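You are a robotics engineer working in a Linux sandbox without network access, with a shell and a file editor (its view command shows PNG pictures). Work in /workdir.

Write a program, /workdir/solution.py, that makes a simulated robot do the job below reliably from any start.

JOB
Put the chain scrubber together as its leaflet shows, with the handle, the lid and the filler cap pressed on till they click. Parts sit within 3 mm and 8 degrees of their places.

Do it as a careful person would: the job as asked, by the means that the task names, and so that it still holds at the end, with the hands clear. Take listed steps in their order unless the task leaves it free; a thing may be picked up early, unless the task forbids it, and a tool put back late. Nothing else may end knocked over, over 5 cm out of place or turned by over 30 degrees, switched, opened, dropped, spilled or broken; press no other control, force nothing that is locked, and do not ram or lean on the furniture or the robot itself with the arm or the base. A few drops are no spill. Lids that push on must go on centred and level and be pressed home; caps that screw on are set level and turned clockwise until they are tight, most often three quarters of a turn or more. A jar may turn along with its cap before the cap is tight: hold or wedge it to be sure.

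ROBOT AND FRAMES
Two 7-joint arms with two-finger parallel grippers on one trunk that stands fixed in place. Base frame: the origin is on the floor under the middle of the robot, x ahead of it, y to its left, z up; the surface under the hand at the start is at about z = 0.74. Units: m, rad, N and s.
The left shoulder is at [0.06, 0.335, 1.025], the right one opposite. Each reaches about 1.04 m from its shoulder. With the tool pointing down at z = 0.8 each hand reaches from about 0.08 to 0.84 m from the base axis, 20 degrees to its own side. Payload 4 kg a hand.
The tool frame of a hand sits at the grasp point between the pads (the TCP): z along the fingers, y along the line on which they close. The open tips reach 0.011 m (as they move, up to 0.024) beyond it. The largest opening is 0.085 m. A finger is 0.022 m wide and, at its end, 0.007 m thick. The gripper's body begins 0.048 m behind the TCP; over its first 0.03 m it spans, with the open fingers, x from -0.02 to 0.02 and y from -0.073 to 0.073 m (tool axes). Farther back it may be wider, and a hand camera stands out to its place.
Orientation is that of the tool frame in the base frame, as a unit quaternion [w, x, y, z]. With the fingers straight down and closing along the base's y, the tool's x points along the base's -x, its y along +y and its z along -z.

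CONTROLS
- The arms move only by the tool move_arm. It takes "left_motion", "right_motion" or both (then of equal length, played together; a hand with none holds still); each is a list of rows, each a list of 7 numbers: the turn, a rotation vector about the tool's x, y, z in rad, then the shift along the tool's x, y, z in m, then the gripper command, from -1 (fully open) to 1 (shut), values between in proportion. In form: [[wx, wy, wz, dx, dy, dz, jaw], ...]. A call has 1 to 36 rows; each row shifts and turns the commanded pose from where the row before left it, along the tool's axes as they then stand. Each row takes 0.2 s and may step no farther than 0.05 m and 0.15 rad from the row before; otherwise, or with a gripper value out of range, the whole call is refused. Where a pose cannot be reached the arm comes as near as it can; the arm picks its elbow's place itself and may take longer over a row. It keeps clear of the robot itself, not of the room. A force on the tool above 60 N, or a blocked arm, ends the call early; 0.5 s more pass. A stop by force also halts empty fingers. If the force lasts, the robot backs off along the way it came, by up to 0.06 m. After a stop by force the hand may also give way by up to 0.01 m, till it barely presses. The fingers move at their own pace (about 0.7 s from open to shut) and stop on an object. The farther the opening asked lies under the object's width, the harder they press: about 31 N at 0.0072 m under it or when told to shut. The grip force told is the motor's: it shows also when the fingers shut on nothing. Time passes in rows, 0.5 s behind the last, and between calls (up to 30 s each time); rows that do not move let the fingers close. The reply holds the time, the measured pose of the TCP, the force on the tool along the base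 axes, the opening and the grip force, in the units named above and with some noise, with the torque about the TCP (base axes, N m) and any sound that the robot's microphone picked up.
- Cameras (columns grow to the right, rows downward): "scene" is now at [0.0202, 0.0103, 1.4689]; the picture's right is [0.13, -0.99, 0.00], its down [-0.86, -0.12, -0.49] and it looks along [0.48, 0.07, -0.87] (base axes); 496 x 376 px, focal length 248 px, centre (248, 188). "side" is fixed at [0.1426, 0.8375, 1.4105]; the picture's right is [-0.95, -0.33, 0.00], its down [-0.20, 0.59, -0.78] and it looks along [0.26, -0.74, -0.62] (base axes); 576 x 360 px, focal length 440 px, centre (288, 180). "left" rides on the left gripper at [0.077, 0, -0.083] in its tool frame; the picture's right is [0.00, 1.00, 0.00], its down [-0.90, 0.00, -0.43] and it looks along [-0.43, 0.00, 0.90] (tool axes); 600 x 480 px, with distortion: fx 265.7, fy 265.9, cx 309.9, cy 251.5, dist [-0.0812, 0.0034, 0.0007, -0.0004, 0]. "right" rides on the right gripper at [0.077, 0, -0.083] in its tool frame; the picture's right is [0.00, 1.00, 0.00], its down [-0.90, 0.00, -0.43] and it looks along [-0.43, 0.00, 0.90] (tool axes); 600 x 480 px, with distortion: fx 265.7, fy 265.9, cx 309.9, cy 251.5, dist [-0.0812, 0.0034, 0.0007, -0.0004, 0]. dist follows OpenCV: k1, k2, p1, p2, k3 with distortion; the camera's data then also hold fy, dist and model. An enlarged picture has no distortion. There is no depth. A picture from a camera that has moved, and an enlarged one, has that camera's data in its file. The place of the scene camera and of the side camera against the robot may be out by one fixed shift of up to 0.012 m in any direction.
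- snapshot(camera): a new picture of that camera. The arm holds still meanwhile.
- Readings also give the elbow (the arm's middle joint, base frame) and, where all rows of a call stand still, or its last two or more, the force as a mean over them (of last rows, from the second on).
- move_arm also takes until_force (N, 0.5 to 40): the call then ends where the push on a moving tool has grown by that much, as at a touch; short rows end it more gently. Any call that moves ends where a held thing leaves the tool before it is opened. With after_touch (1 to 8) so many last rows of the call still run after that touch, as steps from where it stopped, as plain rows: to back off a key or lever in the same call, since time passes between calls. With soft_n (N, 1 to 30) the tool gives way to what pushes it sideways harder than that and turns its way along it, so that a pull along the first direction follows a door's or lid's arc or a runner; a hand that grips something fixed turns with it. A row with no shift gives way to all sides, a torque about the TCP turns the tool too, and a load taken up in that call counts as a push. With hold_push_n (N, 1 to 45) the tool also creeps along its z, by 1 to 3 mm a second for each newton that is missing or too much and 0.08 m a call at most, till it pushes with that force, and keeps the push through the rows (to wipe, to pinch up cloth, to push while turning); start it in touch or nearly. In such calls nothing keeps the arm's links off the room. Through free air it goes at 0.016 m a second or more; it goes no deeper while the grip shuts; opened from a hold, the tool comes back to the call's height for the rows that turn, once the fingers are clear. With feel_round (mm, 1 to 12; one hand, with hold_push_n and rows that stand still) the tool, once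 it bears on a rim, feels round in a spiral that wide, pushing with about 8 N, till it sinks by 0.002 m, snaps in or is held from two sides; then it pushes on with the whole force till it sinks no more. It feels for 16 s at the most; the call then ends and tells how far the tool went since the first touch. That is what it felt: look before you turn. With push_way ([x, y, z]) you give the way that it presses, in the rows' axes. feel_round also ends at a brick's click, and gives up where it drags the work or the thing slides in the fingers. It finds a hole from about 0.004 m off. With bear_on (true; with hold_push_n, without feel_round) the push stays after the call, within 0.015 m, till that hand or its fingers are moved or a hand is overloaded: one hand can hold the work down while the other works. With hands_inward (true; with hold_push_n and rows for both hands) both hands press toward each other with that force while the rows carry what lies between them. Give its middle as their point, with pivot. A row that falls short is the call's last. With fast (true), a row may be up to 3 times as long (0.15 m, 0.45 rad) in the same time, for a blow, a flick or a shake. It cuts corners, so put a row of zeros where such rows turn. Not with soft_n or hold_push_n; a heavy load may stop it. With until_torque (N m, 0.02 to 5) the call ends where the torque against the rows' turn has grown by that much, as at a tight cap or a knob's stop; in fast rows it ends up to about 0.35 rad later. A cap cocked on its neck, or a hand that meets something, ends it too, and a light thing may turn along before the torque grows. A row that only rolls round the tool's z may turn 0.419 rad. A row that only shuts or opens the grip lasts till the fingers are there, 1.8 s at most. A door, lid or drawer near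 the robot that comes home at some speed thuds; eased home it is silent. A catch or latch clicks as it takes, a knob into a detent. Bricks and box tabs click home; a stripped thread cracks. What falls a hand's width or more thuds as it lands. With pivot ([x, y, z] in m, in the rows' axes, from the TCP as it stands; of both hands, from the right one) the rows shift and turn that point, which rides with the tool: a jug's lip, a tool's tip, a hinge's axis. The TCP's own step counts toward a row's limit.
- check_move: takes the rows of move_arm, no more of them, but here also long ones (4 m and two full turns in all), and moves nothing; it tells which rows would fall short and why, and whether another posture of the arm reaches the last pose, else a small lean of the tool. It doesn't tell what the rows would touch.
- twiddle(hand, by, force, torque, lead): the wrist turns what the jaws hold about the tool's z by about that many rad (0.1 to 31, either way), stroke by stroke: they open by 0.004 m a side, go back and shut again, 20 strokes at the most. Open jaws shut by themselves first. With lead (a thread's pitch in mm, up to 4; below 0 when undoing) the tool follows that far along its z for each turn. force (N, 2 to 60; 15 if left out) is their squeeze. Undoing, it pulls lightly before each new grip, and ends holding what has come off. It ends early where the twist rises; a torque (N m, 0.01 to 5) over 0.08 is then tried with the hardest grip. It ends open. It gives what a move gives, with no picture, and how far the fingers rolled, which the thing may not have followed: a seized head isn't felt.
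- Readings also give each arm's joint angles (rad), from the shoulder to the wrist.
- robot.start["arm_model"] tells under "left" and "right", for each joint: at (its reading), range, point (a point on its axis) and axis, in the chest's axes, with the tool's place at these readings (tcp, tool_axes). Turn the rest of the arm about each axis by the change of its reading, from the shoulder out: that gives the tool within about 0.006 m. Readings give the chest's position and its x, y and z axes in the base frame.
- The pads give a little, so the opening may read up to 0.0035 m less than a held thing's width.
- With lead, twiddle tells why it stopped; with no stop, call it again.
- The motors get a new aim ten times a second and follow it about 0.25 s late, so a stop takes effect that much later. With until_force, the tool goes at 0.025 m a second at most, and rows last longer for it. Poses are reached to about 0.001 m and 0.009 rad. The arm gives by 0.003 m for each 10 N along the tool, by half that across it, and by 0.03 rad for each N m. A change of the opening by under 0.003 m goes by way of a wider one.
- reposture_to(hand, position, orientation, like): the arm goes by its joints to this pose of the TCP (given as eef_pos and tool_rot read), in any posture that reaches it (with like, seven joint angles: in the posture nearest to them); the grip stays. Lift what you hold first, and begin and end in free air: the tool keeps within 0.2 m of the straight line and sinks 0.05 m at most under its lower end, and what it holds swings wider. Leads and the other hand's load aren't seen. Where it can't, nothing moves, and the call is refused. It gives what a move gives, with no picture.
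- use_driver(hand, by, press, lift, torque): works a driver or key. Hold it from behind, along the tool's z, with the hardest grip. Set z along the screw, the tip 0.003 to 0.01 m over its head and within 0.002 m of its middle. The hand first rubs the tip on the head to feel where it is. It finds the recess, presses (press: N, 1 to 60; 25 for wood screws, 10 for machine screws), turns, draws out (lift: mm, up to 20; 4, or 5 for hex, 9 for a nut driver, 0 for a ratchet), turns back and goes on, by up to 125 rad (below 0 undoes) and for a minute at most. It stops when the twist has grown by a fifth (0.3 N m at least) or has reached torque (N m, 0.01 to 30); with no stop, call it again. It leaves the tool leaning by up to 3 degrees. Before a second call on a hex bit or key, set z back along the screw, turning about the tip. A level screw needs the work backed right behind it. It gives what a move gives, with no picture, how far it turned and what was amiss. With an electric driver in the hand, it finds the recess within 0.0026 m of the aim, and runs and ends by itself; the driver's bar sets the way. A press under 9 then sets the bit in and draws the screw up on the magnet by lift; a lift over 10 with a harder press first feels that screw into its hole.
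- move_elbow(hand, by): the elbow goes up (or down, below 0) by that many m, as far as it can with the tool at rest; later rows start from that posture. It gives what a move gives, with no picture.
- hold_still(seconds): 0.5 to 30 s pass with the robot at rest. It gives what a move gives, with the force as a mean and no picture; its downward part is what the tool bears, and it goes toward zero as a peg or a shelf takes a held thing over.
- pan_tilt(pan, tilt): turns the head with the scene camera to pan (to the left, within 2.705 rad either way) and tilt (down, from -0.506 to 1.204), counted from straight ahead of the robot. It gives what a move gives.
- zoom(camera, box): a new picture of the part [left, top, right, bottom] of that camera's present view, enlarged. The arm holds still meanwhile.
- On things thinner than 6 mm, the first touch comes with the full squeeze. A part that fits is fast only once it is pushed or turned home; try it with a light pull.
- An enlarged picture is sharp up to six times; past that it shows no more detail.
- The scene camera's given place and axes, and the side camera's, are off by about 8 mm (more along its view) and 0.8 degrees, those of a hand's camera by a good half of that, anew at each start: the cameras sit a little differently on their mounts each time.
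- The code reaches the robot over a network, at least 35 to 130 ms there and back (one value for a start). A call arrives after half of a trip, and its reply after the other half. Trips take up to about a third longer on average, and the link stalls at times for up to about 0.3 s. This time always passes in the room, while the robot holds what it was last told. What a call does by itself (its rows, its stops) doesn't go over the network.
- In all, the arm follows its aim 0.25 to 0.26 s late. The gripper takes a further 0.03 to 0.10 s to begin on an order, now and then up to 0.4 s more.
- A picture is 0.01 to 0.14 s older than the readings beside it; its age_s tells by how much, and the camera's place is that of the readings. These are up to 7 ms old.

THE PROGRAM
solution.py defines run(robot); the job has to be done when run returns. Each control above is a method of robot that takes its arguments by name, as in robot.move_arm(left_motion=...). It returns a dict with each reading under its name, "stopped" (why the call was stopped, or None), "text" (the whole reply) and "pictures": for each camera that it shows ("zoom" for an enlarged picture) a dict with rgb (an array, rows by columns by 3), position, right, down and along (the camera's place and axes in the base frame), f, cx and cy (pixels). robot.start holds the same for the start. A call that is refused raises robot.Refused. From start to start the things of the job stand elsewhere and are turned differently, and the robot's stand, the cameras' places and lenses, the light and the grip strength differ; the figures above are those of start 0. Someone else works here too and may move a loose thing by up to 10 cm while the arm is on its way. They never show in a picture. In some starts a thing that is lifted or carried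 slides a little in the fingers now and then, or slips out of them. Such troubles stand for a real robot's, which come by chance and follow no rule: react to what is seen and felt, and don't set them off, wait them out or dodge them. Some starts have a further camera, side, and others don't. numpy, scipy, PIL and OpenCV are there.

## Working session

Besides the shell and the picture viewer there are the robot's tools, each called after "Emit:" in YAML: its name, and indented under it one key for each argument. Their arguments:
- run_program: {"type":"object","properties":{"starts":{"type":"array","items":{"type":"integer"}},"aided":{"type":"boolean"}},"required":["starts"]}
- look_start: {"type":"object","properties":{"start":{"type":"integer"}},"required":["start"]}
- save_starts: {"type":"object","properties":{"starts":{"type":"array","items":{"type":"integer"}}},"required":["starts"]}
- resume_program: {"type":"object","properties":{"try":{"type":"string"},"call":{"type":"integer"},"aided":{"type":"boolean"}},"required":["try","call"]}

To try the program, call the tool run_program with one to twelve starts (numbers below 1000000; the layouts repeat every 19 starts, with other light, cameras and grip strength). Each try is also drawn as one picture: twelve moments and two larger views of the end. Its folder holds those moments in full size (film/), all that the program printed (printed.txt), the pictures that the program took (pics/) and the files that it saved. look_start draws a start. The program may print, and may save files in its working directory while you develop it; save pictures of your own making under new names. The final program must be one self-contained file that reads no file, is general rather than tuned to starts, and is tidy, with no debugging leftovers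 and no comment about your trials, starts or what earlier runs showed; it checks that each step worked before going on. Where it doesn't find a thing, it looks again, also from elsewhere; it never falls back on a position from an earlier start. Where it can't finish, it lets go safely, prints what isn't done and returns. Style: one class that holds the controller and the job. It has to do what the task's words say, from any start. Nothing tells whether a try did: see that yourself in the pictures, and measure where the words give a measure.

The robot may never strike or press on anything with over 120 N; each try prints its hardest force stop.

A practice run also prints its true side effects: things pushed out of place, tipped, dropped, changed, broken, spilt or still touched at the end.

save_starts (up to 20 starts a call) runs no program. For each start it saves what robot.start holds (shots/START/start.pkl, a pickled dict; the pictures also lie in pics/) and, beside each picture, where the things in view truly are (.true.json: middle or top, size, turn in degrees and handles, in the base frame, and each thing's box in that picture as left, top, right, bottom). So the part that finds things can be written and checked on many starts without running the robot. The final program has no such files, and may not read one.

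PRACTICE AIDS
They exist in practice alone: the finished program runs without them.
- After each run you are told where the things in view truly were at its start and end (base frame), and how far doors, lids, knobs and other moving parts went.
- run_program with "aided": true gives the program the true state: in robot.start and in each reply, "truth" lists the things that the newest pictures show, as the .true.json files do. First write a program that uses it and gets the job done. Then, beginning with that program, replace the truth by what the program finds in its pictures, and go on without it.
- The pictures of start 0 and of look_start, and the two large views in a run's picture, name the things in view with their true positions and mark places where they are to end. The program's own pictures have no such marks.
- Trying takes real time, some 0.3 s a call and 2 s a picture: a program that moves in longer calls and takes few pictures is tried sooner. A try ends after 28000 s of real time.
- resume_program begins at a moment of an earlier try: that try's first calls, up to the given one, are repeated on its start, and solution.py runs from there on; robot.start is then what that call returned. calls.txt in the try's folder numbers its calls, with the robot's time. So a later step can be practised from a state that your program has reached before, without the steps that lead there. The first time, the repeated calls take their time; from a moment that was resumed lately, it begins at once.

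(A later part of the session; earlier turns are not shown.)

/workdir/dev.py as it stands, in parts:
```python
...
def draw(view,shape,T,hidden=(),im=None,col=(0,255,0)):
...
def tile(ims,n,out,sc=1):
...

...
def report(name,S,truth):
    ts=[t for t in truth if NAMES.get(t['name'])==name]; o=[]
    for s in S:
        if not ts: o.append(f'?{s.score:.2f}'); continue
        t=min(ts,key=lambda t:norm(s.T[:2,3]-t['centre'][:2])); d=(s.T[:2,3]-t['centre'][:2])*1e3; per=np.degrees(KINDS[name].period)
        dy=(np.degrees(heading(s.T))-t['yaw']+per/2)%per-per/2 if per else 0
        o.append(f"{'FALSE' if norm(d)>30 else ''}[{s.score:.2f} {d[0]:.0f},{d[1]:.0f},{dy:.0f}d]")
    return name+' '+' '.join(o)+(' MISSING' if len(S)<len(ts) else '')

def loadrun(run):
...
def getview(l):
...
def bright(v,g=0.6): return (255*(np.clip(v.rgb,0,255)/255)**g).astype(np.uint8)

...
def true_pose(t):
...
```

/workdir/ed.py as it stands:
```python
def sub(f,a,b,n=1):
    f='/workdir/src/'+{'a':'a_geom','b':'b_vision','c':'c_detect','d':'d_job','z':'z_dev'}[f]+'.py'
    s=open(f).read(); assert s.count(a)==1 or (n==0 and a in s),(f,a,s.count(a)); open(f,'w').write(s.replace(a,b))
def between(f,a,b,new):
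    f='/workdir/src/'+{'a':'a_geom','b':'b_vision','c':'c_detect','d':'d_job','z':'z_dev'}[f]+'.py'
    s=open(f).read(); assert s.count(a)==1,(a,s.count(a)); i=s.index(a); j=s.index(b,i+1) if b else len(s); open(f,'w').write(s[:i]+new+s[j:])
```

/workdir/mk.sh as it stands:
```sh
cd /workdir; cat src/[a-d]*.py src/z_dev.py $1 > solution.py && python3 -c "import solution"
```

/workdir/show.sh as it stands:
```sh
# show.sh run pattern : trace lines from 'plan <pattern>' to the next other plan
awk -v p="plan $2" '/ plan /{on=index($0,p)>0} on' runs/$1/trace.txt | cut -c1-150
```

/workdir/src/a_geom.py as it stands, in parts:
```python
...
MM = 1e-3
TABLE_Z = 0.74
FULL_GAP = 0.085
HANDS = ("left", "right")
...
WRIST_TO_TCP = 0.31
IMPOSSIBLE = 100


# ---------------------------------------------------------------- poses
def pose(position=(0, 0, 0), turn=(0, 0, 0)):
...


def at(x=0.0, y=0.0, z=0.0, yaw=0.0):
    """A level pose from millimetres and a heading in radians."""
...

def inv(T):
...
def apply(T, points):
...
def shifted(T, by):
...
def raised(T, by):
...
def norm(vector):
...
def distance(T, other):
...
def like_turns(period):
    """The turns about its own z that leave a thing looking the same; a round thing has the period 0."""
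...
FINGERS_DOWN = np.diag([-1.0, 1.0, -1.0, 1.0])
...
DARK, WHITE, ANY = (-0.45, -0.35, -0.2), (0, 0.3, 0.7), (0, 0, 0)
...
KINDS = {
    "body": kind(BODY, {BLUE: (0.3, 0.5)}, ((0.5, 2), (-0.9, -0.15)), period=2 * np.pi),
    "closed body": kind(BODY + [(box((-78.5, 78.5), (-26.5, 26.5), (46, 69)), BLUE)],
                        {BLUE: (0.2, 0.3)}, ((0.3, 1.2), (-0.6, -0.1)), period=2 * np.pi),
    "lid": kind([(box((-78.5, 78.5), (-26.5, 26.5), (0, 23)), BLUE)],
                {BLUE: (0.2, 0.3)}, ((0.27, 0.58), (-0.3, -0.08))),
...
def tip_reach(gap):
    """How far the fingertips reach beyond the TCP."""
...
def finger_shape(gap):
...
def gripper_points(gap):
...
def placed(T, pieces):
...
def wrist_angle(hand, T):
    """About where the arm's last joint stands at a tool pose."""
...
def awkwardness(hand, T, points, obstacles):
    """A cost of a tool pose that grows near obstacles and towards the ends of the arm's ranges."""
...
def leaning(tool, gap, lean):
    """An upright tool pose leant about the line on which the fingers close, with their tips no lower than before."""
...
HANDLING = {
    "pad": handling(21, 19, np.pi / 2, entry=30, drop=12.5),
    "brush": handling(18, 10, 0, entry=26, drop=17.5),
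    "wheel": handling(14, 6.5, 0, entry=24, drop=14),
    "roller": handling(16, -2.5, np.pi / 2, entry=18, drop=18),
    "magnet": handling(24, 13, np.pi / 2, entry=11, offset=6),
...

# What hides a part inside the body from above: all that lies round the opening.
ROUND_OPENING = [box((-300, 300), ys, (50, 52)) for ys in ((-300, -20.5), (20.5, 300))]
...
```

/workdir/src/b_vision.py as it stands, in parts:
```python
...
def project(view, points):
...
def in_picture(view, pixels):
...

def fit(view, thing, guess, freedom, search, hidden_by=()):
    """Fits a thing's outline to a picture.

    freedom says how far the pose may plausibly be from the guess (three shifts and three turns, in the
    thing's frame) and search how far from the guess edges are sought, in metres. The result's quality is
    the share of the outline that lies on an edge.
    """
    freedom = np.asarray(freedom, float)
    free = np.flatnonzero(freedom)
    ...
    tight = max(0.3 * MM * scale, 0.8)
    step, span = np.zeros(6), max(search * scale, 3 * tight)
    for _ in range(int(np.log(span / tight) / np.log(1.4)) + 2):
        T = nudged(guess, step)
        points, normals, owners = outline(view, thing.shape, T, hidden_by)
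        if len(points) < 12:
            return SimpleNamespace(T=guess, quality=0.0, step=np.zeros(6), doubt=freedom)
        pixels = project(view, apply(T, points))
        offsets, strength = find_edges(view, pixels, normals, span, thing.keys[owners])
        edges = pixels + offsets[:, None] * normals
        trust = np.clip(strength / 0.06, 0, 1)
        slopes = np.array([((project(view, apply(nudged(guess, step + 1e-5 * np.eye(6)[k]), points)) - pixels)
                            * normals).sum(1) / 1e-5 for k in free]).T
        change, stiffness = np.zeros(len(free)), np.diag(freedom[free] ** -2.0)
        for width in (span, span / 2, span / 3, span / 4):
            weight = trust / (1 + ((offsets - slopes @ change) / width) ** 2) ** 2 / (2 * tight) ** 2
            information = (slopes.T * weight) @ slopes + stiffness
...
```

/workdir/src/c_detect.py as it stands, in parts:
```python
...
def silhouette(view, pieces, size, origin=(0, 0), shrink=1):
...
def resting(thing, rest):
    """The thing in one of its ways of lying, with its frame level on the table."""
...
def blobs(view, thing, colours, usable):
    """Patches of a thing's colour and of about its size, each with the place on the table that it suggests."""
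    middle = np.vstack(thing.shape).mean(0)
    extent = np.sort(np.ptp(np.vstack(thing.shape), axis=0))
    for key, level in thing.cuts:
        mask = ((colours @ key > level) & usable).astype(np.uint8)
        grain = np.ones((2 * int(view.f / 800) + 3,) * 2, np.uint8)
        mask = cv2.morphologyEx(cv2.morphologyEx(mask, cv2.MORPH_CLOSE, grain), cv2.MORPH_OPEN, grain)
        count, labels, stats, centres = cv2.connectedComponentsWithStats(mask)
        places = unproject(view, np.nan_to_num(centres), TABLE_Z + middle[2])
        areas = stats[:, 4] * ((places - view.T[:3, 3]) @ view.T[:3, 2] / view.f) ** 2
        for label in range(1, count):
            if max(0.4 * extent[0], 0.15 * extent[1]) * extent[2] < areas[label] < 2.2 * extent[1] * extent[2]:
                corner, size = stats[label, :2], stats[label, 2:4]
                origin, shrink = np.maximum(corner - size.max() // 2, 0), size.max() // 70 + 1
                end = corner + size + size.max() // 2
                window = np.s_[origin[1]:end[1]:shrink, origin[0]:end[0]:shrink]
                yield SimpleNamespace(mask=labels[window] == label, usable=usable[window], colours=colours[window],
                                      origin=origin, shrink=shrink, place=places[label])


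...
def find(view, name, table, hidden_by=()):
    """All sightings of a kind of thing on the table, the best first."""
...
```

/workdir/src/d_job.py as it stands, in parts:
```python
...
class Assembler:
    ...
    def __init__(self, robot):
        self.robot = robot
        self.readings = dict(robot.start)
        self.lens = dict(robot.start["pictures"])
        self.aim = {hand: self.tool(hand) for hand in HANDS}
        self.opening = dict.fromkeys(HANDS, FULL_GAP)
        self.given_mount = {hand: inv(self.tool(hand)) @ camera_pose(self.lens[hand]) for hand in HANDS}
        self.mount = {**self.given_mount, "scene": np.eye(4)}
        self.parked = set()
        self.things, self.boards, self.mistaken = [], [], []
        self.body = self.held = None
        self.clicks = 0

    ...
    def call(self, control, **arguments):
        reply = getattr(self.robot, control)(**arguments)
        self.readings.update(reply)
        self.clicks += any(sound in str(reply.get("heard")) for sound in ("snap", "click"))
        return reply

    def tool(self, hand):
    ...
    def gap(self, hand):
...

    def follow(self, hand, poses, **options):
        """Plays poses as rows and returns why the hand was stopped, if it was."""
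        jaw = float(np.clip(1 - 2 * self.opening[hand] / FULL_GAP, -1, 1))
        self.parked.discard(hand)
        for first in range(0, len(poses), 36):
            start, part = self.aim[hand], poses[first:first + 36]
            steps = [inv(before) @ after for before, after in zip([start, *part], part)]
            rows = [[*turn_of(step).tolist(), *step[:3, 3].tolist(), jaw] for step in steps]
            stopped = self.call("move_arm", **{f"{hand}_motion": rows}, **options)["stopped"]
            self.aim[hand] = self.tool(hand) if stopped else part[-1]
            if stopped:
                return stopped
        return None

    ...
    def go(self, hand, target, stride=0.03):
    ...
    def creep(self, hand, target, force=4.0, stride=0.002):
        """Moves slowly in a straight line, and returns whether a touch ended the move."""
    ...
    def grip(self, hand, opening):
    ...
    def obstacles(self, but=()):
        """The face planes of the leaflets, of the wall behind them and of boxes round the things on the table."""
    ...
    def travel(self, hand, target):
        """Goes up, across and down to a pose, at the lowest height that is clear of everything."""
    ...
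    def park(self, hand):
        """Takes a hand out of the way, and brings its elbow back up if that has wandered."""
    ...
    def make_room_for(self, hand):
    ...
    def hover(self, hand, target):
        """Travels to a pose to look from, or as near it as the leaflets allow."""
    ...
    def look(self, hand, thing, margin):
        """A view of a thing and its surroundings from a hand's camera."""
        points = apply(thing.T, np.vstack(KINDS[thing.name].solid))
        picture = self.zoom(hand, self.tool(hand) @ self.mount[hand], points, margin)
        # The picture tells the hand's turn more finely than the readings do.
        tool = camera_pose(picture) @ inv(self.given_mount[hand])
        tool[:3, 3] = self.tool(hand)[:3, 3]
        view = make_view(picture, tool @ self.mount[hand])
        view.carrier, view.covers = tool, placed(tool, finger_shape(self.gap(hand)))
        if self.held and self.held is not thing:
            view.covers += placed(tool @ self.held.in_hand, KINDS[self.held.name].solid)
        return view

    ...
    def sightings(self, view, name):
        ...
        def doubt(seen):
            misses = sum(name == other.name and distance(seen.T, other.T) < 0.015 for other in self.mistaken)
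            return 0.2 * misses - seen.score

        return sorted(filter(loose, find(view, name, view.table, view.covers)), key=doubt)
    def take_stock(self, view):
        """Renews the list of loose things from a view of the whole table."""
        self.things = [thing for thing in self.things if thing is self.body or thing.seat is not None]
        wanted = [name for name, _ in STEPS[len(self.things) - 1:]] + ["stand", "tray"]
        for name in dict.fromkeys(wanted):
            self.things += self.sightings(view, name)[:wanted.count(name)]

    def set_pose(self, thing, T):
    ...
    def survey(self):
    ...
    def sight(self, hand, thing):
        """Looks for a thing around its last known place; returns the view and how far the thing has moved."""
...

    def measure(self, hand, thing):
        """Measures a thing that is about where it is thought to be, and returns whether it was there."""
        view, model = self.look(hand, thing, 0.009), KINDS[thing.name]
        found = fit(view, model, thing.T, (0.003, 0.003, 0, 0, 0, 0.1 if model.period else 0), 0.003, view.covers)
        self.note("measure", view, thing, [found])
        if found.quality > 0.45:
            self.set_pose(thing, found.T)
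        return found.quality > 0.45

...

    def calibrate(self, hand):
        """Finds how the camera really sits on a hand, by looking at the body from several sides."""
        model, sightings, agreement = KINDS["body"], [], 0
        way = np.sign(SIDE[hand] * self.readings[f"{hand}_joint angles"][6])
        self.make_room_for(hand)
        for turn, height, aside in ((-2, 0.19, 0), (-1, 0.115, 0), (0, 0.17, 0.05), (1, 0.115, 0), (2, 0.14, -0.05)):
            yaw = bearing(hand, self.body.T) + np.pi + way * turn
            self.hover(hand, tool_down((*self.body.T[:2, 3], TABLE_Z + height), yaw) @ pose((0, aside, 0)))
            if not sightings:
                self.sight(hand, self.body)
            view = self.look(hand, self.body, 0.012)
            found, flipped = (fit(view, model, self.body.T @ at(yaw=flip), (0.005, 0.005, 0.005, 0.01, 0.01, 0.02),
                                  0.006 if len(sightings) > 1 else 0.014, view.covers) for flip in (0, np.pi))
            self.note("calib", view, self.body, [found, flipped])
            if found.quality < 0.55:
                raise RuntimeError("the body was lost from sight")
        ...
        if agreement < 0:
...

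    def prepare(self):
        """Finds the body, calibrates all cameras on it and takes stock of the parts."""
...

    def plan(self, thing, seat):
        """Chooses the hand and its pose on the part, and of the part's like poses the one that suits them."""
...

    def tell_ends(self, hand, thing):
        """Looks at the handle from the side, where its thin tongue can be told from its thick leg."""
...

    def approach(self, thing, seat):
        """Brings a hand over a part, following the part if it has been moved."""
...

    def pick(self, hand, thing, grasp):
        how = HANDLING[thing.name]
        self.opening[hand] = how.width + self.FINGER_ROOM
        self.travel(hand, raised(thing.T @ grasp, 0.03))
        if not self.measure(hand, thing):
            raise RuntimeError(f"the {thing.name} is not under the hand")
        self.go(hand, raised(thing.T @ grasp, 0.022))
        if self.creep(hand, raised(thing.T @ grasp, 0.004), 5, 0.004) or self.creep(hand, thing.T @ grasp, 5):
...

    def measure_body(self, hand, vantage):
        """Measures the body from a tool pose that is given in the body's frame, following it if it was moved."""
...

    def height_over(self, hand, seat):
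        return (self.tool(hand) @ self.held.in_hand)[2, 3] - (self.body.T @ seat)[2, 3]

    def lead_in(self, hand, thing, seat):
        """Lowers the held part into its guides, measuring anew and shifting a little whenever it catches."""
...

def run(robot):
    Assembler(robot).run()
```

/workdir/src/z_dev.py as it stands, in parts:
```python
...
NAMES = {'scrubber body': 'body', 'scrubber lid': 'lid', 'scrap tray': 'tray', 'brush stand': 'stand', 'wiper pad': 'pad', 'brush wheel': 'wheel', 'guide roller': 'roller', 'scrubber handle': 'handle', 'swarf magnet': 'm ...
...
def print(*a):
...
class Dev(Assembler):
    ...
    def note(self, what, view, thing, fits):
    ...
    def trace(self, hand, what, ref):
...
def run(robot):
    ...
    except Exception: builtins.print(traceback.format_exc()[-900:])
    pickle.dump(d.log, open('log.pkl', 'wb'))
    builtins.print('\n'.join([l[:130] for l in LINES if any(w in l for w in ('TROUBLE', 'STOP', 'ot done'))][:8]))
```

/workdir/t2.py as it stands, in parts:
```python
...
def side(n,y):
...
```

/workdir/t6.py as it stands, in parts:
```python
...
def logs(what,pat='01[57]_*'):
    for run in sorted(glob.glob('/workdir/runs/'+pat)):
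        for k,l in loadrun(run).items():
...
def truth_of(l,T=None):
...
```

View /workdir/v/a.png

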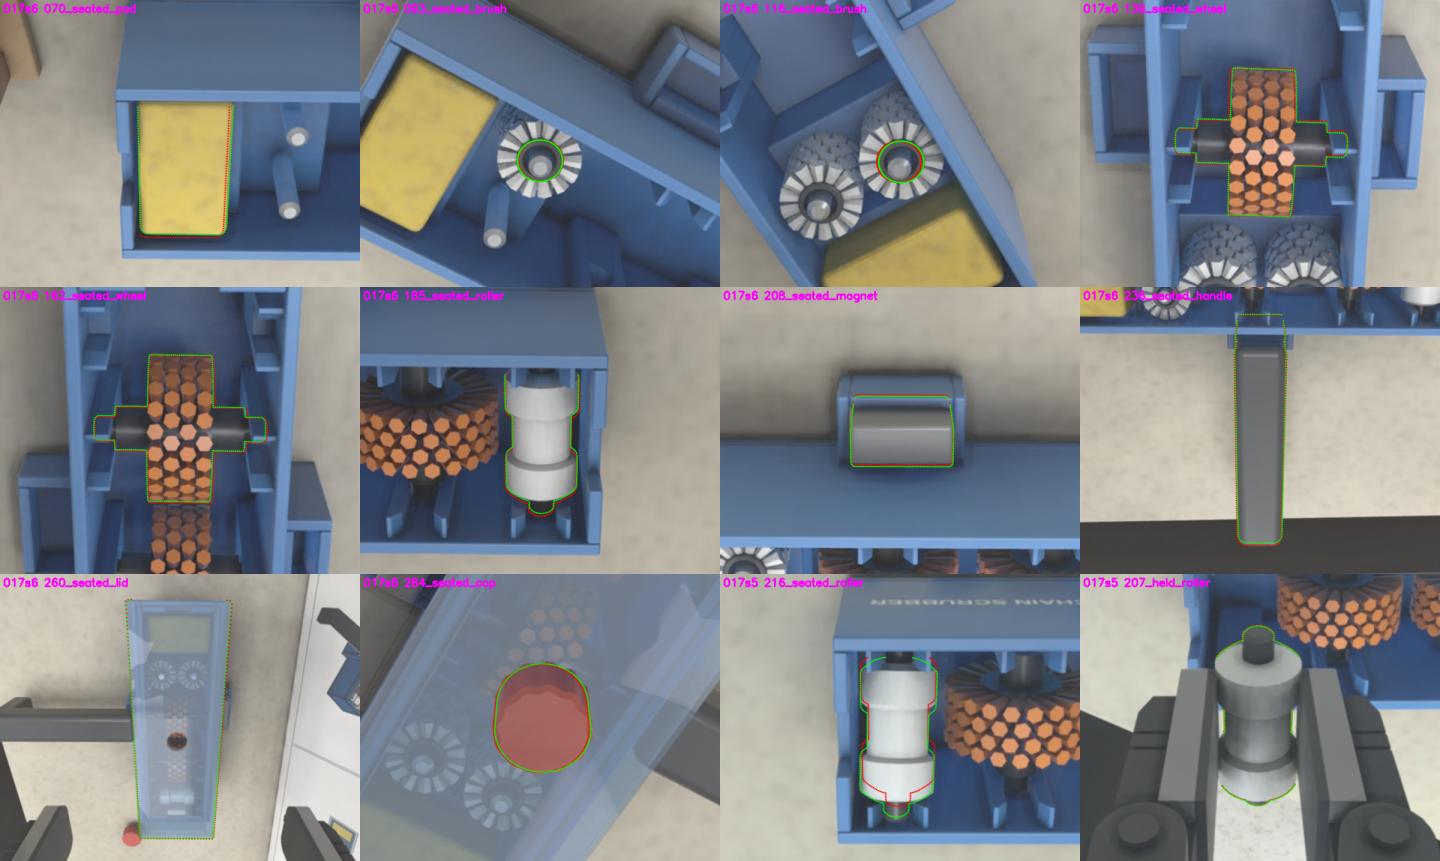

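```bash
cd /workdir && sh show.sh 017_start0 lid | tail -9;  sh show.sh 017_start0 cap | tail -7; sh show.sh 017_start3 cap | tail -9; sh show.sh 017_start5 cap | tail -9; sh show.sh 017_start5 handle | tail -12; for s in 0 3 5 6 7; do echo $s $(grep -h -E "HEARD|lowered|pushed" runs/017_start$s/trace.txt | tail -12 | awk '{print $1,$2}'); done
```

```text
274   gripped d [ 0.1 -0.6 -0.9] F [-0.3, 0.3, -0.6] gap 0.0524 q2,3,7 [0.658, -0.115, -0.274] (-0.14) t 384.5
276 held lid q0.84 d[-0.8 -0.  -0.6] | [-0.6  0.1 -0.7] -0.2 tilt 0
278 measure body q0.91 d[-0.3  0.   0. ] | [-0.4  0.4  0. ] -0.1 tilt 0
279 held lid q0.93 d[ 0.  -0.  -0.5] | [-0.7  0.4 -1.2] -0.3 tilt 0
283   lowered d [ 0.6 -0.1  0.3] F [0.4, 0.1, -0.2] gap 0.0524 q2,3,7 [0.665, -0.054, -0.922] (-0.89) t 396.8
284   pushed 0 d [0.6 0.8 0.2] F [-0.8, 0.5, 1.2] gap 0.0524 q2,3,7 [0.667, -0.054, -0.922] (-0.89) t 398.9
285   pushed 0 d [0.5 0.3 0.1] F [-1.0, -1.2, 4.4] gap 0.0524 q2,3,7 [0.665, -0.054, -0.92] (-0.89) t 401.7
289 measure closed body q0.81 d[0.7 0.2 0. ] | [0.3 0.5 0. ] -0.0 tilt 0
290 seated lid q0.87 d[ 0.   0.1 -0.4] | [ 0.3  0.1 -1.9] -0.0 tilt 0
304 measure closed body q0.87 d[ 0.  -0.2  0. ] | [0.3 0.3 0. ] -0.1 tilt 0
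305 held cap q0.94 d[-0.  0.  0.] | [-0.1 -0.1  0.6] 0.0 tilt 1
309   lowered d [ 0.7 -0.9  3. ] F [-1.0, 1.0, 1.6] gap 0.0181 q2,3,7 [0.571, -0.318, -1.541] (-1.31) t 436.6
310 HEARD snap, snap
310   pushed 1 d [ 0.5 -1.   1.4] F [-0.9, 0.4, 0.9] gap 0.0181 q2,3,7 [0.571, -0.312, -1.543] (-1.32) t 438.5
314 measure closed body q0.76 d[ 0.3 -1.3  0. ] | [ 0.6 -1.   0. ] -0.2 tilt 0
315 seated cap q0.76 d[0.3 0.2 2. ] | [-0.1 -0.2  0.5] 0.0 tilt 0
283 held cap q0.78 d[-0.   0.   0.4] | [-0.3  0.2  0.2] 0.0 tilt 1
285 measure closed body q0.95 d[ 0.1 -0.2  0. ] | [ 0.2 -0.4  0. ] 0.2 tilt 0
286 held cap q0.81 d[-0.   0.  -0.1] | [-0.7 -0.4  0.8] 0.0 tilt 1
290   lowered d [ 0.1 -0.6  1.8] F [-0.6, -0.5, 0.2] gap 0.0177 q2,3,7 [0.785, -0.777, 1.051] (1.59) t 431.9
291   pushed 0 d [-0.2 -0.4 -2.7] F [-0.8, 0.5, 1.0] gap 0.0177 q2,3,7 [0.789, -0.768, 1.042] (1.59) t 434.4
292   pushed 0 d [-0.2 -0.3 -2.8] F [0.6, 1.5, 2.7] gap 0.0177 q2,3,7 [0.787, -0.764, 1.037] (1.59) t 437.3
293 HEARD snap
296 measure closed body q0.92 d[ 0.4 -0.3  0. ] | [-0.4  0.2  0. ] 0.0 tilt 0
297 seated cap q0.87 d[-0.7 -0.2  1.4] | [-0.5 -0.1  0.9] 0.0 tilt 0
314 measure closed body q0.78 d[-0.4 -0.2  0. ] | [-0.   0.3  0. ] 0.3 tilt 0
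315 held cap q0.97 d[ 0. -0. -0.] | [-0.4 -0.3 -0. ] 0.0 tilt 0
319   lowered d [0.4 0.  1.6] F [-0.4, -0.3, -0.4] gap 0.018 q2,3,7 [0.67, 0.293, -1.463] (-1.68) t 446.4
320   pushed 0 d [ 0.3  0.2 -0.7] F [-0.1, 0.0, 1.0] gap 0.018 q2,3,7 [0.674, 0.291, -1.461] (-1.68) t 448.6
321 HEARD snap
321   pushed 1 d [ 0.4  0.2 -0.8] F [-0.3, -0.5, 2.3] gap 0.018 q2,3,7 [0.675, 0.293, -1.461] (-1.68) t 451.5
325 measure closed body q0.83 d[0.4 0.4 0. ] | [0.4 0.8 0. ] -0.5 tilt 0
326 seated cap q0.75 d[ 0.  -0.5  0.9] | [-0.3 -0.5  0.4] 0.0 tilt 0
329 REPOSTURE right [-0.321, 0.286, 0.639, 1.597, -0.183, 1.316, 0.197]
245 plan handle 1.17 right 0.0 [ 0.439 -0.334]
247 sight handle q0.72 d[0.2 0.3 0. ] [ 0.17 -0.06] | [-0.1  0.   0.2] -0.0 tilt 0
249 measure handle q0.92 d[-0.4 -0.4  0. ] | [-0.5 -0.4  0.2] -0.1 tilt 0
254   gripped d [0.  0.5 0.8] F [-0.6, -0.6, 0.8] gap 0.0198 q2,3,7 [0.648, 0.522, -1.67] (-2.21) t 357.2
256 held handle q0.90 d[ 0.2 -0.1 -0.9] | [ 0.2  0.3 -1. ] -0.3 tilt 0
258 measure body q0.99 d[-0.6 -0.2  0. ] | [-0.7 -0.5  0. ] 0.0 tilt 0
259 held handle q0.90 d[ 0.1  0.  -1.7] | [ 0.4  0.1 -2.5] -0.3 tilt 1
263   lowered d [-0.9 -0.  -1.9] F [0.7, 0.5, 0.9] gap 0.0198 q2,3,7 [0.787, -0.061, -0.133] (-0.10) t 373.1
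264 HEARD snap
264   pushed 1 d [ 1.6  1.2 -5.2] F [0.0, -0.8, 0.1] gap 0.0198 q2,3,7 [0.794, -0.059, -0.133] (-0.10) t 375.7
268 measure body q0.95 d[-2.4 -1.5  0. ] | [-0. -0.  0.] 0.3 tilt 0
269 seated handle q0.87 d[ 0.1  0.3 -3.9] | [-0.1 -0.2 -4.6] 0.3 tilt 0
0 215 lowered 223 lowered 251 lowered 259 HEARD 259 lowered 260 pushed 283 lowered 284 pushed 285 pushed 309 lowered 310 HEARD 310 pushed
3 204 lowered 233 HEARD 233 lowered 234 pushed 257 lowered 265 lowered 266 HEARD 266 pushed 290 lowered 291 pushed 292 pushed 293 HEARD
5 234 lowered 263 lowered 264 HEARD 264 pushed 287 lowered 295 lowered 296 HEARD 296 pushed 319 lowered 320 pushed 321 HEARD 321 pushed
6 157 lowered 180 lowered 203 lowered 230 HEARD 230 lowered 231 pushed 254 lowered 255 HEARD 255 pushed 278 lowered 279 HEARD 279 pushed
7 180 lowered 203 lowered 211 lowered 239 HEARD 239 lowered 240 pushed 263 lowered 264 HEARD 264 pushed 287 lowered 288 HEARD 288 pushed
```

```bash
cd /workdir
cat > t7.py <<'EOF'
exec(open('/workdir/t6.py').read())
R=defaultdict(list); F=defaultdict(list)
import time; t0=time.time()
for l in logs('sight',sys.argv[1]):
    v=getview(l)
    for n in (sys.argv[2:] or [l.kind]):
        ts=[true_pose(t) for t in l.truth if NAMES.get(t['name'])==n.split()[-1]]
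        S=[s for s in find(v,n,v.table,v.covers) if distance(s.T,l.guess)<0.13]
        loose=lambda T: n.endswith('body') or not (abs((inv(l.body)@T)[:2,3])<(0.078,0.04)).all()
        for T in ts:
            P=project(v,apply(T,np.vstack(KINDS[n].solid)))
            if distance(T,l.guess)<0.11 and loose(T) and in_picture(v,P).all() and not silhouette(v,v.covers,v.rgb.shape[:2])[P[:,1].astype(int),P[:,0].astype(int)].any():
                m=[s.score for s in S if distance(s.T,T)<0.008]; R[n].append((round(max(m,default=0),2),l.id))
        for s in S:
            if all(distance(s.T,T)>0.008 for T in ts) and loose(s.T): F[n].append((round(s.score,2),l.id))
for n in R: print(n,len(R[n]),'med',np.median([r[0] for r in R[n]]),'low',*[f'{a}@{b}' for a,b in sorted(R[n])[:4]],'\n    false',len(F[n]),*[f'{a}@{b}' for a,b in sorted(F[n])[::-1][:4]])
print(time.time()-t0)
EOF
python3 t7.py '01[57]_*' pad brush wheel roller magnet handle lid cap
```

```text
pad 13 med 0.93 low 0.73@017s8:029 0.91@017s0:049 0.92@015s3:050 0.92@017s6:049 
    false 0
brush 31 med 0.92 low 0.49@017s4:028 0.55@017s4:015 0.6@017s0:015 0.85@017s7:015 
    false 1 0.41@017s6:072
magnet 24 med 0.64 low 0@017s3:274 0.37@017s6:049 0.51@017s3:188 0.51@017s6:141 
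    false 23 0.54@017s6:072 0.51@015s3:050 0.5@015s3:050 0.46@017s3:048
cap 25 med 0.83 low 0@017s4:015 0.64@017s3:014 0.64@017s5:243 0.65@017s5:247 
    false 16 0.73@017s7:015 0.51@017s8:154 0.5@017s8:119 0.5@017s7:118
wheel 39 med 0.57 low 0@017s8:142 0@017s8:154 0@017s8:166 0.43@017s7:141 
    false 0
roller 27 med 0.61 low 0@017s4:117 0.51@017s8:119 0.54@017s0:118 0.55@017s2:172 
    false 6 0.4@015s1:165 0.39@017s5:243 0.39@017s0:231 0.38@017s7:219
handle 12 med 0.85 low 0.7@017s5:243 0.71@017s0:231 0.71@017s0:235 0.72@017s5:247 
    false 1 0.43@017s0:199
lid 8 med 0.91 low 0.81@017s5:103 0.84@017s5:117 0.91@017s5:271 0.91@017s6:238 
    false 1 0.4@017s7:095
85.7773790359497
```

```bash
cd /workdir && cat > t8.py <<'EOF'
# t8.py ncols scale id/kind ...
exec(open('/workdir/t6.py').read())
ims=[]
for a in sys.argv[3:]:
    i,n=a.split('/'); r,c=i.split(':'); l=[l for k,l in loadrun('/workdir/runs/'+r.replace('s','_start')).items() if k.startswith(c.zfill(3))][0]
    v=getview(l); im=bright(v,0.8)
    for s in find(v,n,v.table,v.covers):
        draw(v,KINDS[n].solid,s.T,(),im); u=project(v,s.T[:3,3]).astype(int); cv2.putText(im,f'{s.score:.2f}',tuple(u+(20,0)),0,0.7,(255,0,0),2); print(a,round(s.score,2),s.tint.round(2),s.T[:3,3].round(3))
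    cv2.putText(im,a,(5,20),0,0.7,(255,0,255),2); ims.append(im)
tile(ims,int(sys.argv[1]),'/workdir/v/a.png',float(sys.argv[2]))
EOF
python3 t8.py 4 0.6 017s3:274/magnet 017s6:49/magnet 017s3:188/magnet 017s6:72/magnet 015s3:50/magnet 017s7:15/cap 017s4:15/cap 017s4:117/roller
```

```text
017s3:274/magnet 0.87 [ 0.15 -0.04] [0.416 0.066 0.74 ]
017s6:49/magnet 0.55 [ 0.12 -0.04] [0.189 0.578 0.74 ]
017s6:49/magnet 0.53 [ 0.13 -0.04] [0.043 0.254 0.74 ]
017s6:49/magnet 0.37 [ 0.17 -0.06] [0.302 0.417 0.74 ]
017s3:188/magnet 0.83 [ 0.13 -0.03] [0.297 0.329 0.74 ]
017s3:188/magnet 0.58 [ 0.15 -0.05] [0.281 0.331 0.74 ]
017s3:188/magnet 0.51 [ 0.18 -0.06] [0.45  0.274 0.74 ]
017s3:188/magnet 0.42 [ 0.1  -0.04] [0.523 0.153 0.74 ]
017s6:72/magnet 0.78 [ 0.11 -0.03] [ 0.237 -0.154  0.74 ]
017s6:72/magnet 0.77 [ 0.15 -0.05] [0.235 0.124 0.74 ]
017s6:72/magnet 0.54 [ 0.08 -0.03] [ 0.289 -0.104  0.74 ]
015s3:50/magnet 0.81 [ 0.15 -0.04] [0.264 0.186 0.74 ]
015s3:50/magnet 0.51 [ 0.14 -0.05] [ 0.407 -0.044  0.74 ]
015s3:50/magnet 0.5 [ 0.07 -0.02] [0.239 0.099 0.74 ]
017s7:15/cap 0.73 [-0.55  0.59] [ 0.344 -0.098  0.74 ]
017s7:15/cap 0.61 [-0.67  0.48] [0.318 0.351 0.74 ]
017s4:15/cap 0.43 [-0.35  0.38] [0.455 0.519 0.74 ]
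```

View /workdir/v/a.png

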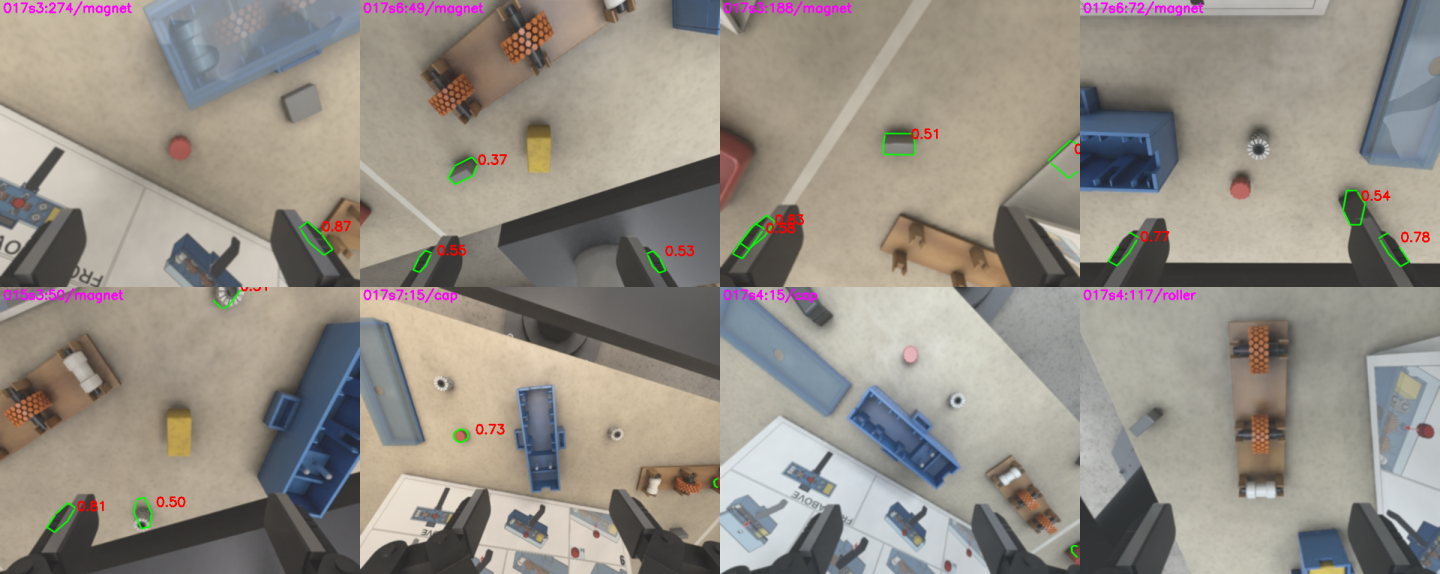

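```bash
cd /workdir && python3 - <<'EOF'
exec(open('ed.py').read())
between('a','# What hides a part',None,'''
def step(name, seat, top):
    """A step of the leaflet: the part's seat in the body's frame, and the spot on top where shut fingers press it."""
    return SimpleNamespace(name=name, seat=seat, press=raised(top, tip_reach(0)) @ FINGERS_DOWN, how=HANDLING[name])


STEPS = [
    step("pad", at(-61, 0, 22), at(-61, 0, 50, QUARTER)),
    step("brush", at(-35, 10, 26), at(-19.5, 6.5, 46)),
    step("brush", at(-35, -10, 26), at(-19.5, -6.5, 46)),
    step("wheel", at(-3, 0, 31), at(-3, 0, 48)),
    step("wheel", at(35, 0, 31), at(35, 0, 48)),
    step("roller", at(62, 0, 38), at(62, 0, 46, QUARTER)),
    step("magnet", at(0, 32.5, 4), at(0, 38.5, 26, QUARTER)),
    step("handle", at(0, -76.8, 12.5), at(0, -37, 53, QUARTER)),
    step("lid", at(0, 0, 46.5), at(0, 0, 69.5)),
    step("cap", at(0, 0, 63.5), at(0, 0, 80.5)),
]
'''.replace('def step(','def leaflet_step(').replace('    step("','    leaflet_step("'))
sub('a','IMPOSSIBLE = 100\n','IMPOSSIBLE = 100\nQUARTER = np.pi / 2\n')
sub('a',', np.pi / 2, entry',', QUARTER, entry',0)
sub('b','def fit(view, thing, guess, freedom, search, hidden_by=()):','def fit(view, thing, guess, freedom, search, hidden_by=(), keyed=True):')
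sub('b','thing.keys[owners])','thing.keys[owners] * keyed)')
sub('c','''        grain = np.ones((2 * int(view.f / 800) + 3,) * 2, np.uint8)
        mask = cv2.morphologyEx(cv2.morphologyEx(mask, cv2.MORPH_CLOSE, grain), cv2.MORPH_OPEN, grain)
''','''        mask = cv2.morphologyEx(cv2.morphologyEx(mask, cv2.MORPH_CLOSE, grain), cv2.MORPH_OPEN, grain)
''')
sub('c','''    for key, level in thing.cuts:
''','''    grain = np.ones((2 * int(max(view.f / 800, view.f * 0.9 * MM / (view.T[2, 3] - TABLE_Z))) + 3,) * 2, np.uint8)
    for key, level in thing.cuts:
''')
sub('d','''        view.carrier, view.covers = tool, placed(tool, finger_shape(self.gap(hand)))
''','''        view.carrier, view.covers = tool, placed(tool, np.split(np.vstack(finger_shape(self.gap(hand))), 2))
''')
sub('d','''            return 0.2 * misses - seen.score
''','''            remoteness = max(norm(seen.T[:2, 3] - (0.4, 0.05)) - 0.5, 0)
            return 0.2 * misses + remoteness - seen.score
''')
sub('d','''[name for name, _ in STEPS[len(self.things) - 1:]]''','''[step.name for step in STEPS[len(self.things) - 1:]]''')
between('d','    def measure(self','    def calibrate','''    def measure(self, hand, thing, search=0.003):
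        """Measures a thing that is about where it is thought to be, and returns whether it was there."""
        view, model = self.look(hand, thing, 3 * search), KINDS[thing.name]
        found = fit(view, model, thing.T, (search, search, 0, 0, 0, 0.1 if model.period else 0), search, view.covers)
        self.note("measure", view, thing, [found])
        if found.quality > 0.45:
            self.set_pose(thing, found.T)
        return found.quality > 0.45

    def holds(self, hand):
        return bool(self.held) and self.gap(hand) > self.opening[hand] + 0.003

    def measure_held(self, hand):
        """Measures where the held part sits in the fingers; it may have slid, above all downward."""
        thing = self.held
        if not self.holds(hand):
            raise RuntimeError(f"the {thing.name} has slipped out")
        thing.T = self.tool(hand) @ thing.in_hand
        view = self.look(hand, thing, 0.01)
        model = resting(KINDS[thing.name], thing.in_hand)
        fits = [fit(view, model, raised(view.carrier, -slide), (0.0003, 0.001, 0.002, 0, 0, 0), 0.0015, view.covers,
                    keyed=False) for slide in (0, 0.003, 0.006)]
        found = max(fits, key=lambda item: item.quality - 15 * distance(item.T, view.carrier))
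        found.T = found.T @ thing.in_hand
        self.note("held", view, thing, [found])
        if found.quality > 0.5:
            thing.in_hand = inv(view.carrier) @ found.T

''')
between('d','    def plan(self','    def tell_ends','''    def plan(self, thing, step):
        """Chooses the hand and its pose on the part, and of the part's like poses the one that suits them."""
        model, how = KINDS[thing.name], step.how
        points = gripper_points(round(how.width + self.FINGER_ROOM, 3))
        around_part, around_seat = self.obstacles(but=[thing]), self.obstacles(but=self.things)
        options = []
        for hand, roll, lean in itertools.product(HANDS, like_turns(min(model.period, np.pi)), (0, -0.23, 0.23)):
            grasp = leaning(how.tool @ at(yaw=roll), how.width, lean)
            beside_wall = abs(step.seat[1, 3]) > 0.023
            if lean and beside_wall and grasp[1, 2] * step.seat[1, 3] > 0:
                continue
            put = self.body.T @ step.seat @ grasp
            cost = awkwardness(hand, put, points, around_seat) + 0.7 * (hand in self.parked) + 8 * bool(lean)
            for turn in like_turns(model.period):
                T = thing.T @ at(yaw=turn)
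                spin = abs(wrist_angle(hand, put) - wrist_angle(hand, T @ grasp))
                options.append((cost + awkwardness(hand, T @ grasp, points, around_part) + 0.3 * spin, hand, T, grasp))
        cost, hand, thing.T, grasp = min(options, key=lambda option: option[0])
        print("plan", thing.name, round(cost, 2), hand, round(grasp[2, 0], 2), thing.T[:2, 3].round(3))
        return hand, grasp

''')
between('d','    def approach(self','    def pick(','''    def approach(self, thing, step):
        """Brings a hand close over a part, following the part if it has been moved."""
        ends_known = False
        for _ in range(5):
            hand, grasp = self.plan(thing, step)
            self.make_room_for(hand)
            self.opening[hand] = FULL_GAP
            self.hover(hand, raised(thing.T @ grasp, 0.09))
            if not self.measure(hand, thing, 0.005):
                self.sight(hand, thing)
                ends_known = False
            elif thing.name == "handle" and not ends_known:
                self.tell_ends(hand, thing)
                ends_known = True
            else:
                self.opening[hand] = step.how.width + self.FINGER_ROOM
                self.travel(hand, raised(thing.T @ grasp, 0.03))
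                if self.measure(hand, thing):
                    return hand, grasp
        raise RuntimeError(f"the {thing.name} could not be measured")

''')
sub('d','''        self.opening[hand] = how.width + self.FINGER_ROOM
        self.travel(hand, raised(thing.T @ grasp, 0.03))
        if not self.measure(hand, thing):
            raise RuntimeError(f"the {thing.name} is not under the hand")
''','')
between('d','    def height_over','def run(robot)','''    def lead_in(self, hand, step):
        """Lowers the held part into its guides, measuring anew and shifting a little whenever it catches."""
        thing, how = self.held, step.how
        over_seat = raised(step.seat @ inv(thing.in_hand), max(0.09 - step.seat[2, 3], 0.035))
        # The lid would hide the body, so that is measured from the side.
        vantages = [raised(over_seat, 0.025) @ pose((0, aside, 0)) for aside in (-0.09, 0.09)]
        vantage = over_seat if thing.name != "lid" else min(vantages, key=lambda T: (self.body.T @ T)[0, 3])
        for nudge in ((0, 0), (0, 0), (0.8, 0), (-0.8, 0), (0, 0.8), (0, -0.8)):
            self.measure_body(hand, vantage)
            self.measure_held(hand)
            target = self.body.T @ at(*nudge) @ step.seat @ inv(thing.in_hand)
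            self.go(hand, raised(target, how.entry + 0.02))
            for height in (how.entry + 0.01, how.entry + 0.003, how.drop or -0.003):
                if self.creep(hand, raised(target, height)):
                    break
            self.trace(hand, "lowered", target)
            if self.height_over(hand, target) < how.drop + (0.004 if how.click else 0.002) or not self.holds(hand):
                return
            self.go(hand, raised(target, how.entry + 0.02), stride=0.008)
        raise RuntimeError(f"the {thing.name} does not go in")

    def release(self, hand):
        self.grip(hand, min(self.gap(hand) + 0.006, FULL_GAP))
        self.held = None
        self.go(hand, raised(self.aim[hand], 0.025), stride=0.01)

    def press_home(self, hand, step):
        """Presses on a part with shut fingers until it stands at its height and, if it has a catch, has clicked."""
        presses = [step.press @ at(yaw=roll) for roll in like_turns(np.pi)]
        press = min(presses, key=lambda T: awkwardness(hand, self.body.T @ T, gripper_points(FULL_GAP),
                                                       self.obstacles(but=self.things))
                    + abs(wrist_angle(hand, self.body.T @ T) - wrist_angle(hand, self.aim[hand])))
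        for force, along in ((25, 0), (38, 0), (30, 55), (30, -55), (38, 0)):
            self.opening[hand] = FULL_GAP
            self.measure_body(hand, raised(press, self.TRAVEL_Z - TABLE_Z - press[2, 3]))
            target = self.body.T @ at(along if step.name == "lid" else 0) @ press
            self.grip(hand, 0)
            self.go(hand, raised(target, step.how.entry + 0.012))
            loose = step.how.click and not self.clicked
            touched = self.creep(hand, raised(target, 0.004), 3, 0.004) or self.creep(hand, raised(target, -0.006), 3)
            if touched and loose:
                self.creep(hand, raised(self.aim[hand], -0.025), force)
            self.trace(hand, f"pressed {step.name} {self.clicked}", target)
            height = self.height_over(hand, target)
            self.go(hand, raised(self.aim[hand], 0.03), stride=0.015)
            if not touched:
                raise RuntimeError(f"the {step.name} is not in its seat")
            if abs(height) < 0.0022 and (self.clicked or not loose):
                return
        raise RuntimeError(f"the {step.name} does not go home")

    def install(self, step):
        loose = [thing for thing in self.things if thing.name == step.name and thing.seat is None]
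        if not loose:
            raise RuntimeError(f"the {step.name} is not to be seen")
        thing = loose[0]
        hand, grasp = self.approach(thing, step)
        self.pick(hand, thing, grasp)
        self.clicked = False
        self.lead_in(hand, step)
        if step.how.click and not self.clicked:
            self.creep(hand, raised(self.aim[hand], -0.015), 20)
        self.release(hand)
        thing.T = self.body.T @ step.seat
        if step.name == "lid":
            self.body.name = "closed body"
        self.press_home(hand, step)
        thing.seat = step.seat

    def let_go(self):
        """Sets a part that is still held back where it was taken from, and takes the hands away."""
        for hand in HANDS:
            if hand not in self.parked:
                if self.holds(hand):
                    origin = self.held.origin @ inv(self.held.in_hand)
                    self.travel(hand, raised(origin, 0.03))
                    self.creep(hand, raised(origin, -0.003), 3)
                self.release(hand)
                self.park(hand)

    def run(self):
        for hand in HANDS:
            x, _, z = self.aim[hand][:3, 3]
            self.go(hand, shifted(self.aim[hand], (min(0.4 - x, -0.01), 0, max(TABLE_Z + 0.29 - z, 0))))
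        for _ in range(3):
            try:
                self.prepare()
                break
            except RuntimeError as trouble:
                print("TROUBLE", trouble)
        for step in STEPS:
            for _ in range(3):
                try:
                    self.install(step)
                    break
                except RuntimeError as trouble:
                    print("TROUBLE", trouble)
                    self.let_go()
                    self.survey()
            else:
                print("not done")
                break
        self.let_go()


''')
sub('d','self.clicks = 0','self.clicked = False')
sub('d','self.clicks += any(','self.clicked |= any(')
sub('d','''    def follow(self''','''    def height_over(self, hand, target):
        return self.tool(hand)[2, 3] - target[2, 3]

    def follow(self''')
# verdict from the truth in aided runs
sub('z','''    pickle.dump(d.log''','''    if d.truth: builtins.print(verdict(d))
    pickle.dump(d.log''')
sub('z','''def run(robot):''','''def verdict(d):
    return 'steps ' + str(sum(t.seat is not None for t in d.things))

def run(robot):''')
EOF
sh mk.sh; python3 t7.py '01[57]_*' brush wheel roller magnet cap
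```

```text
brush 31 med 0.91 low 0.48@017s4:028 0.55@017s4:015 0.6@017s0:015 0.83@015s2:049 
    false 3 0.42@017s6:072 0.4@017s2:283 0.36@017s2:281
magnet 24 med 0.72 low 0@017s3:274 0.37@017s6:049 0.5@017s6:141 0.51@017s3:188 
    false 29 0.55@017s6:072 0.52@015s3:050 0.49@017s3:048 0.45@017s3:027
cap 25 med 0.83 low 0@017s4:015 0.64@017s3:014 0.64@017s5:247 0.65@017s5:243 
    false 13 0.73@017s7:015 0.53@017s8:154 0.51@017s7:118 0.49@017s8:142
wheel 39 med 0.56 low 0@017s8:142 0@017s8:154 0@017s8:166 0.44@017s7:141 
    false 0
roller 27 med 0.61 low 0.36@017s8:119 0.45@017s4:117 0.54@017s0:118 0.55@017s2:172 
    false 5 0.45@017s5:243 0.44@015s1:165 0.36@017s5:247 0.36@017s0:231
53.254997968673706
```

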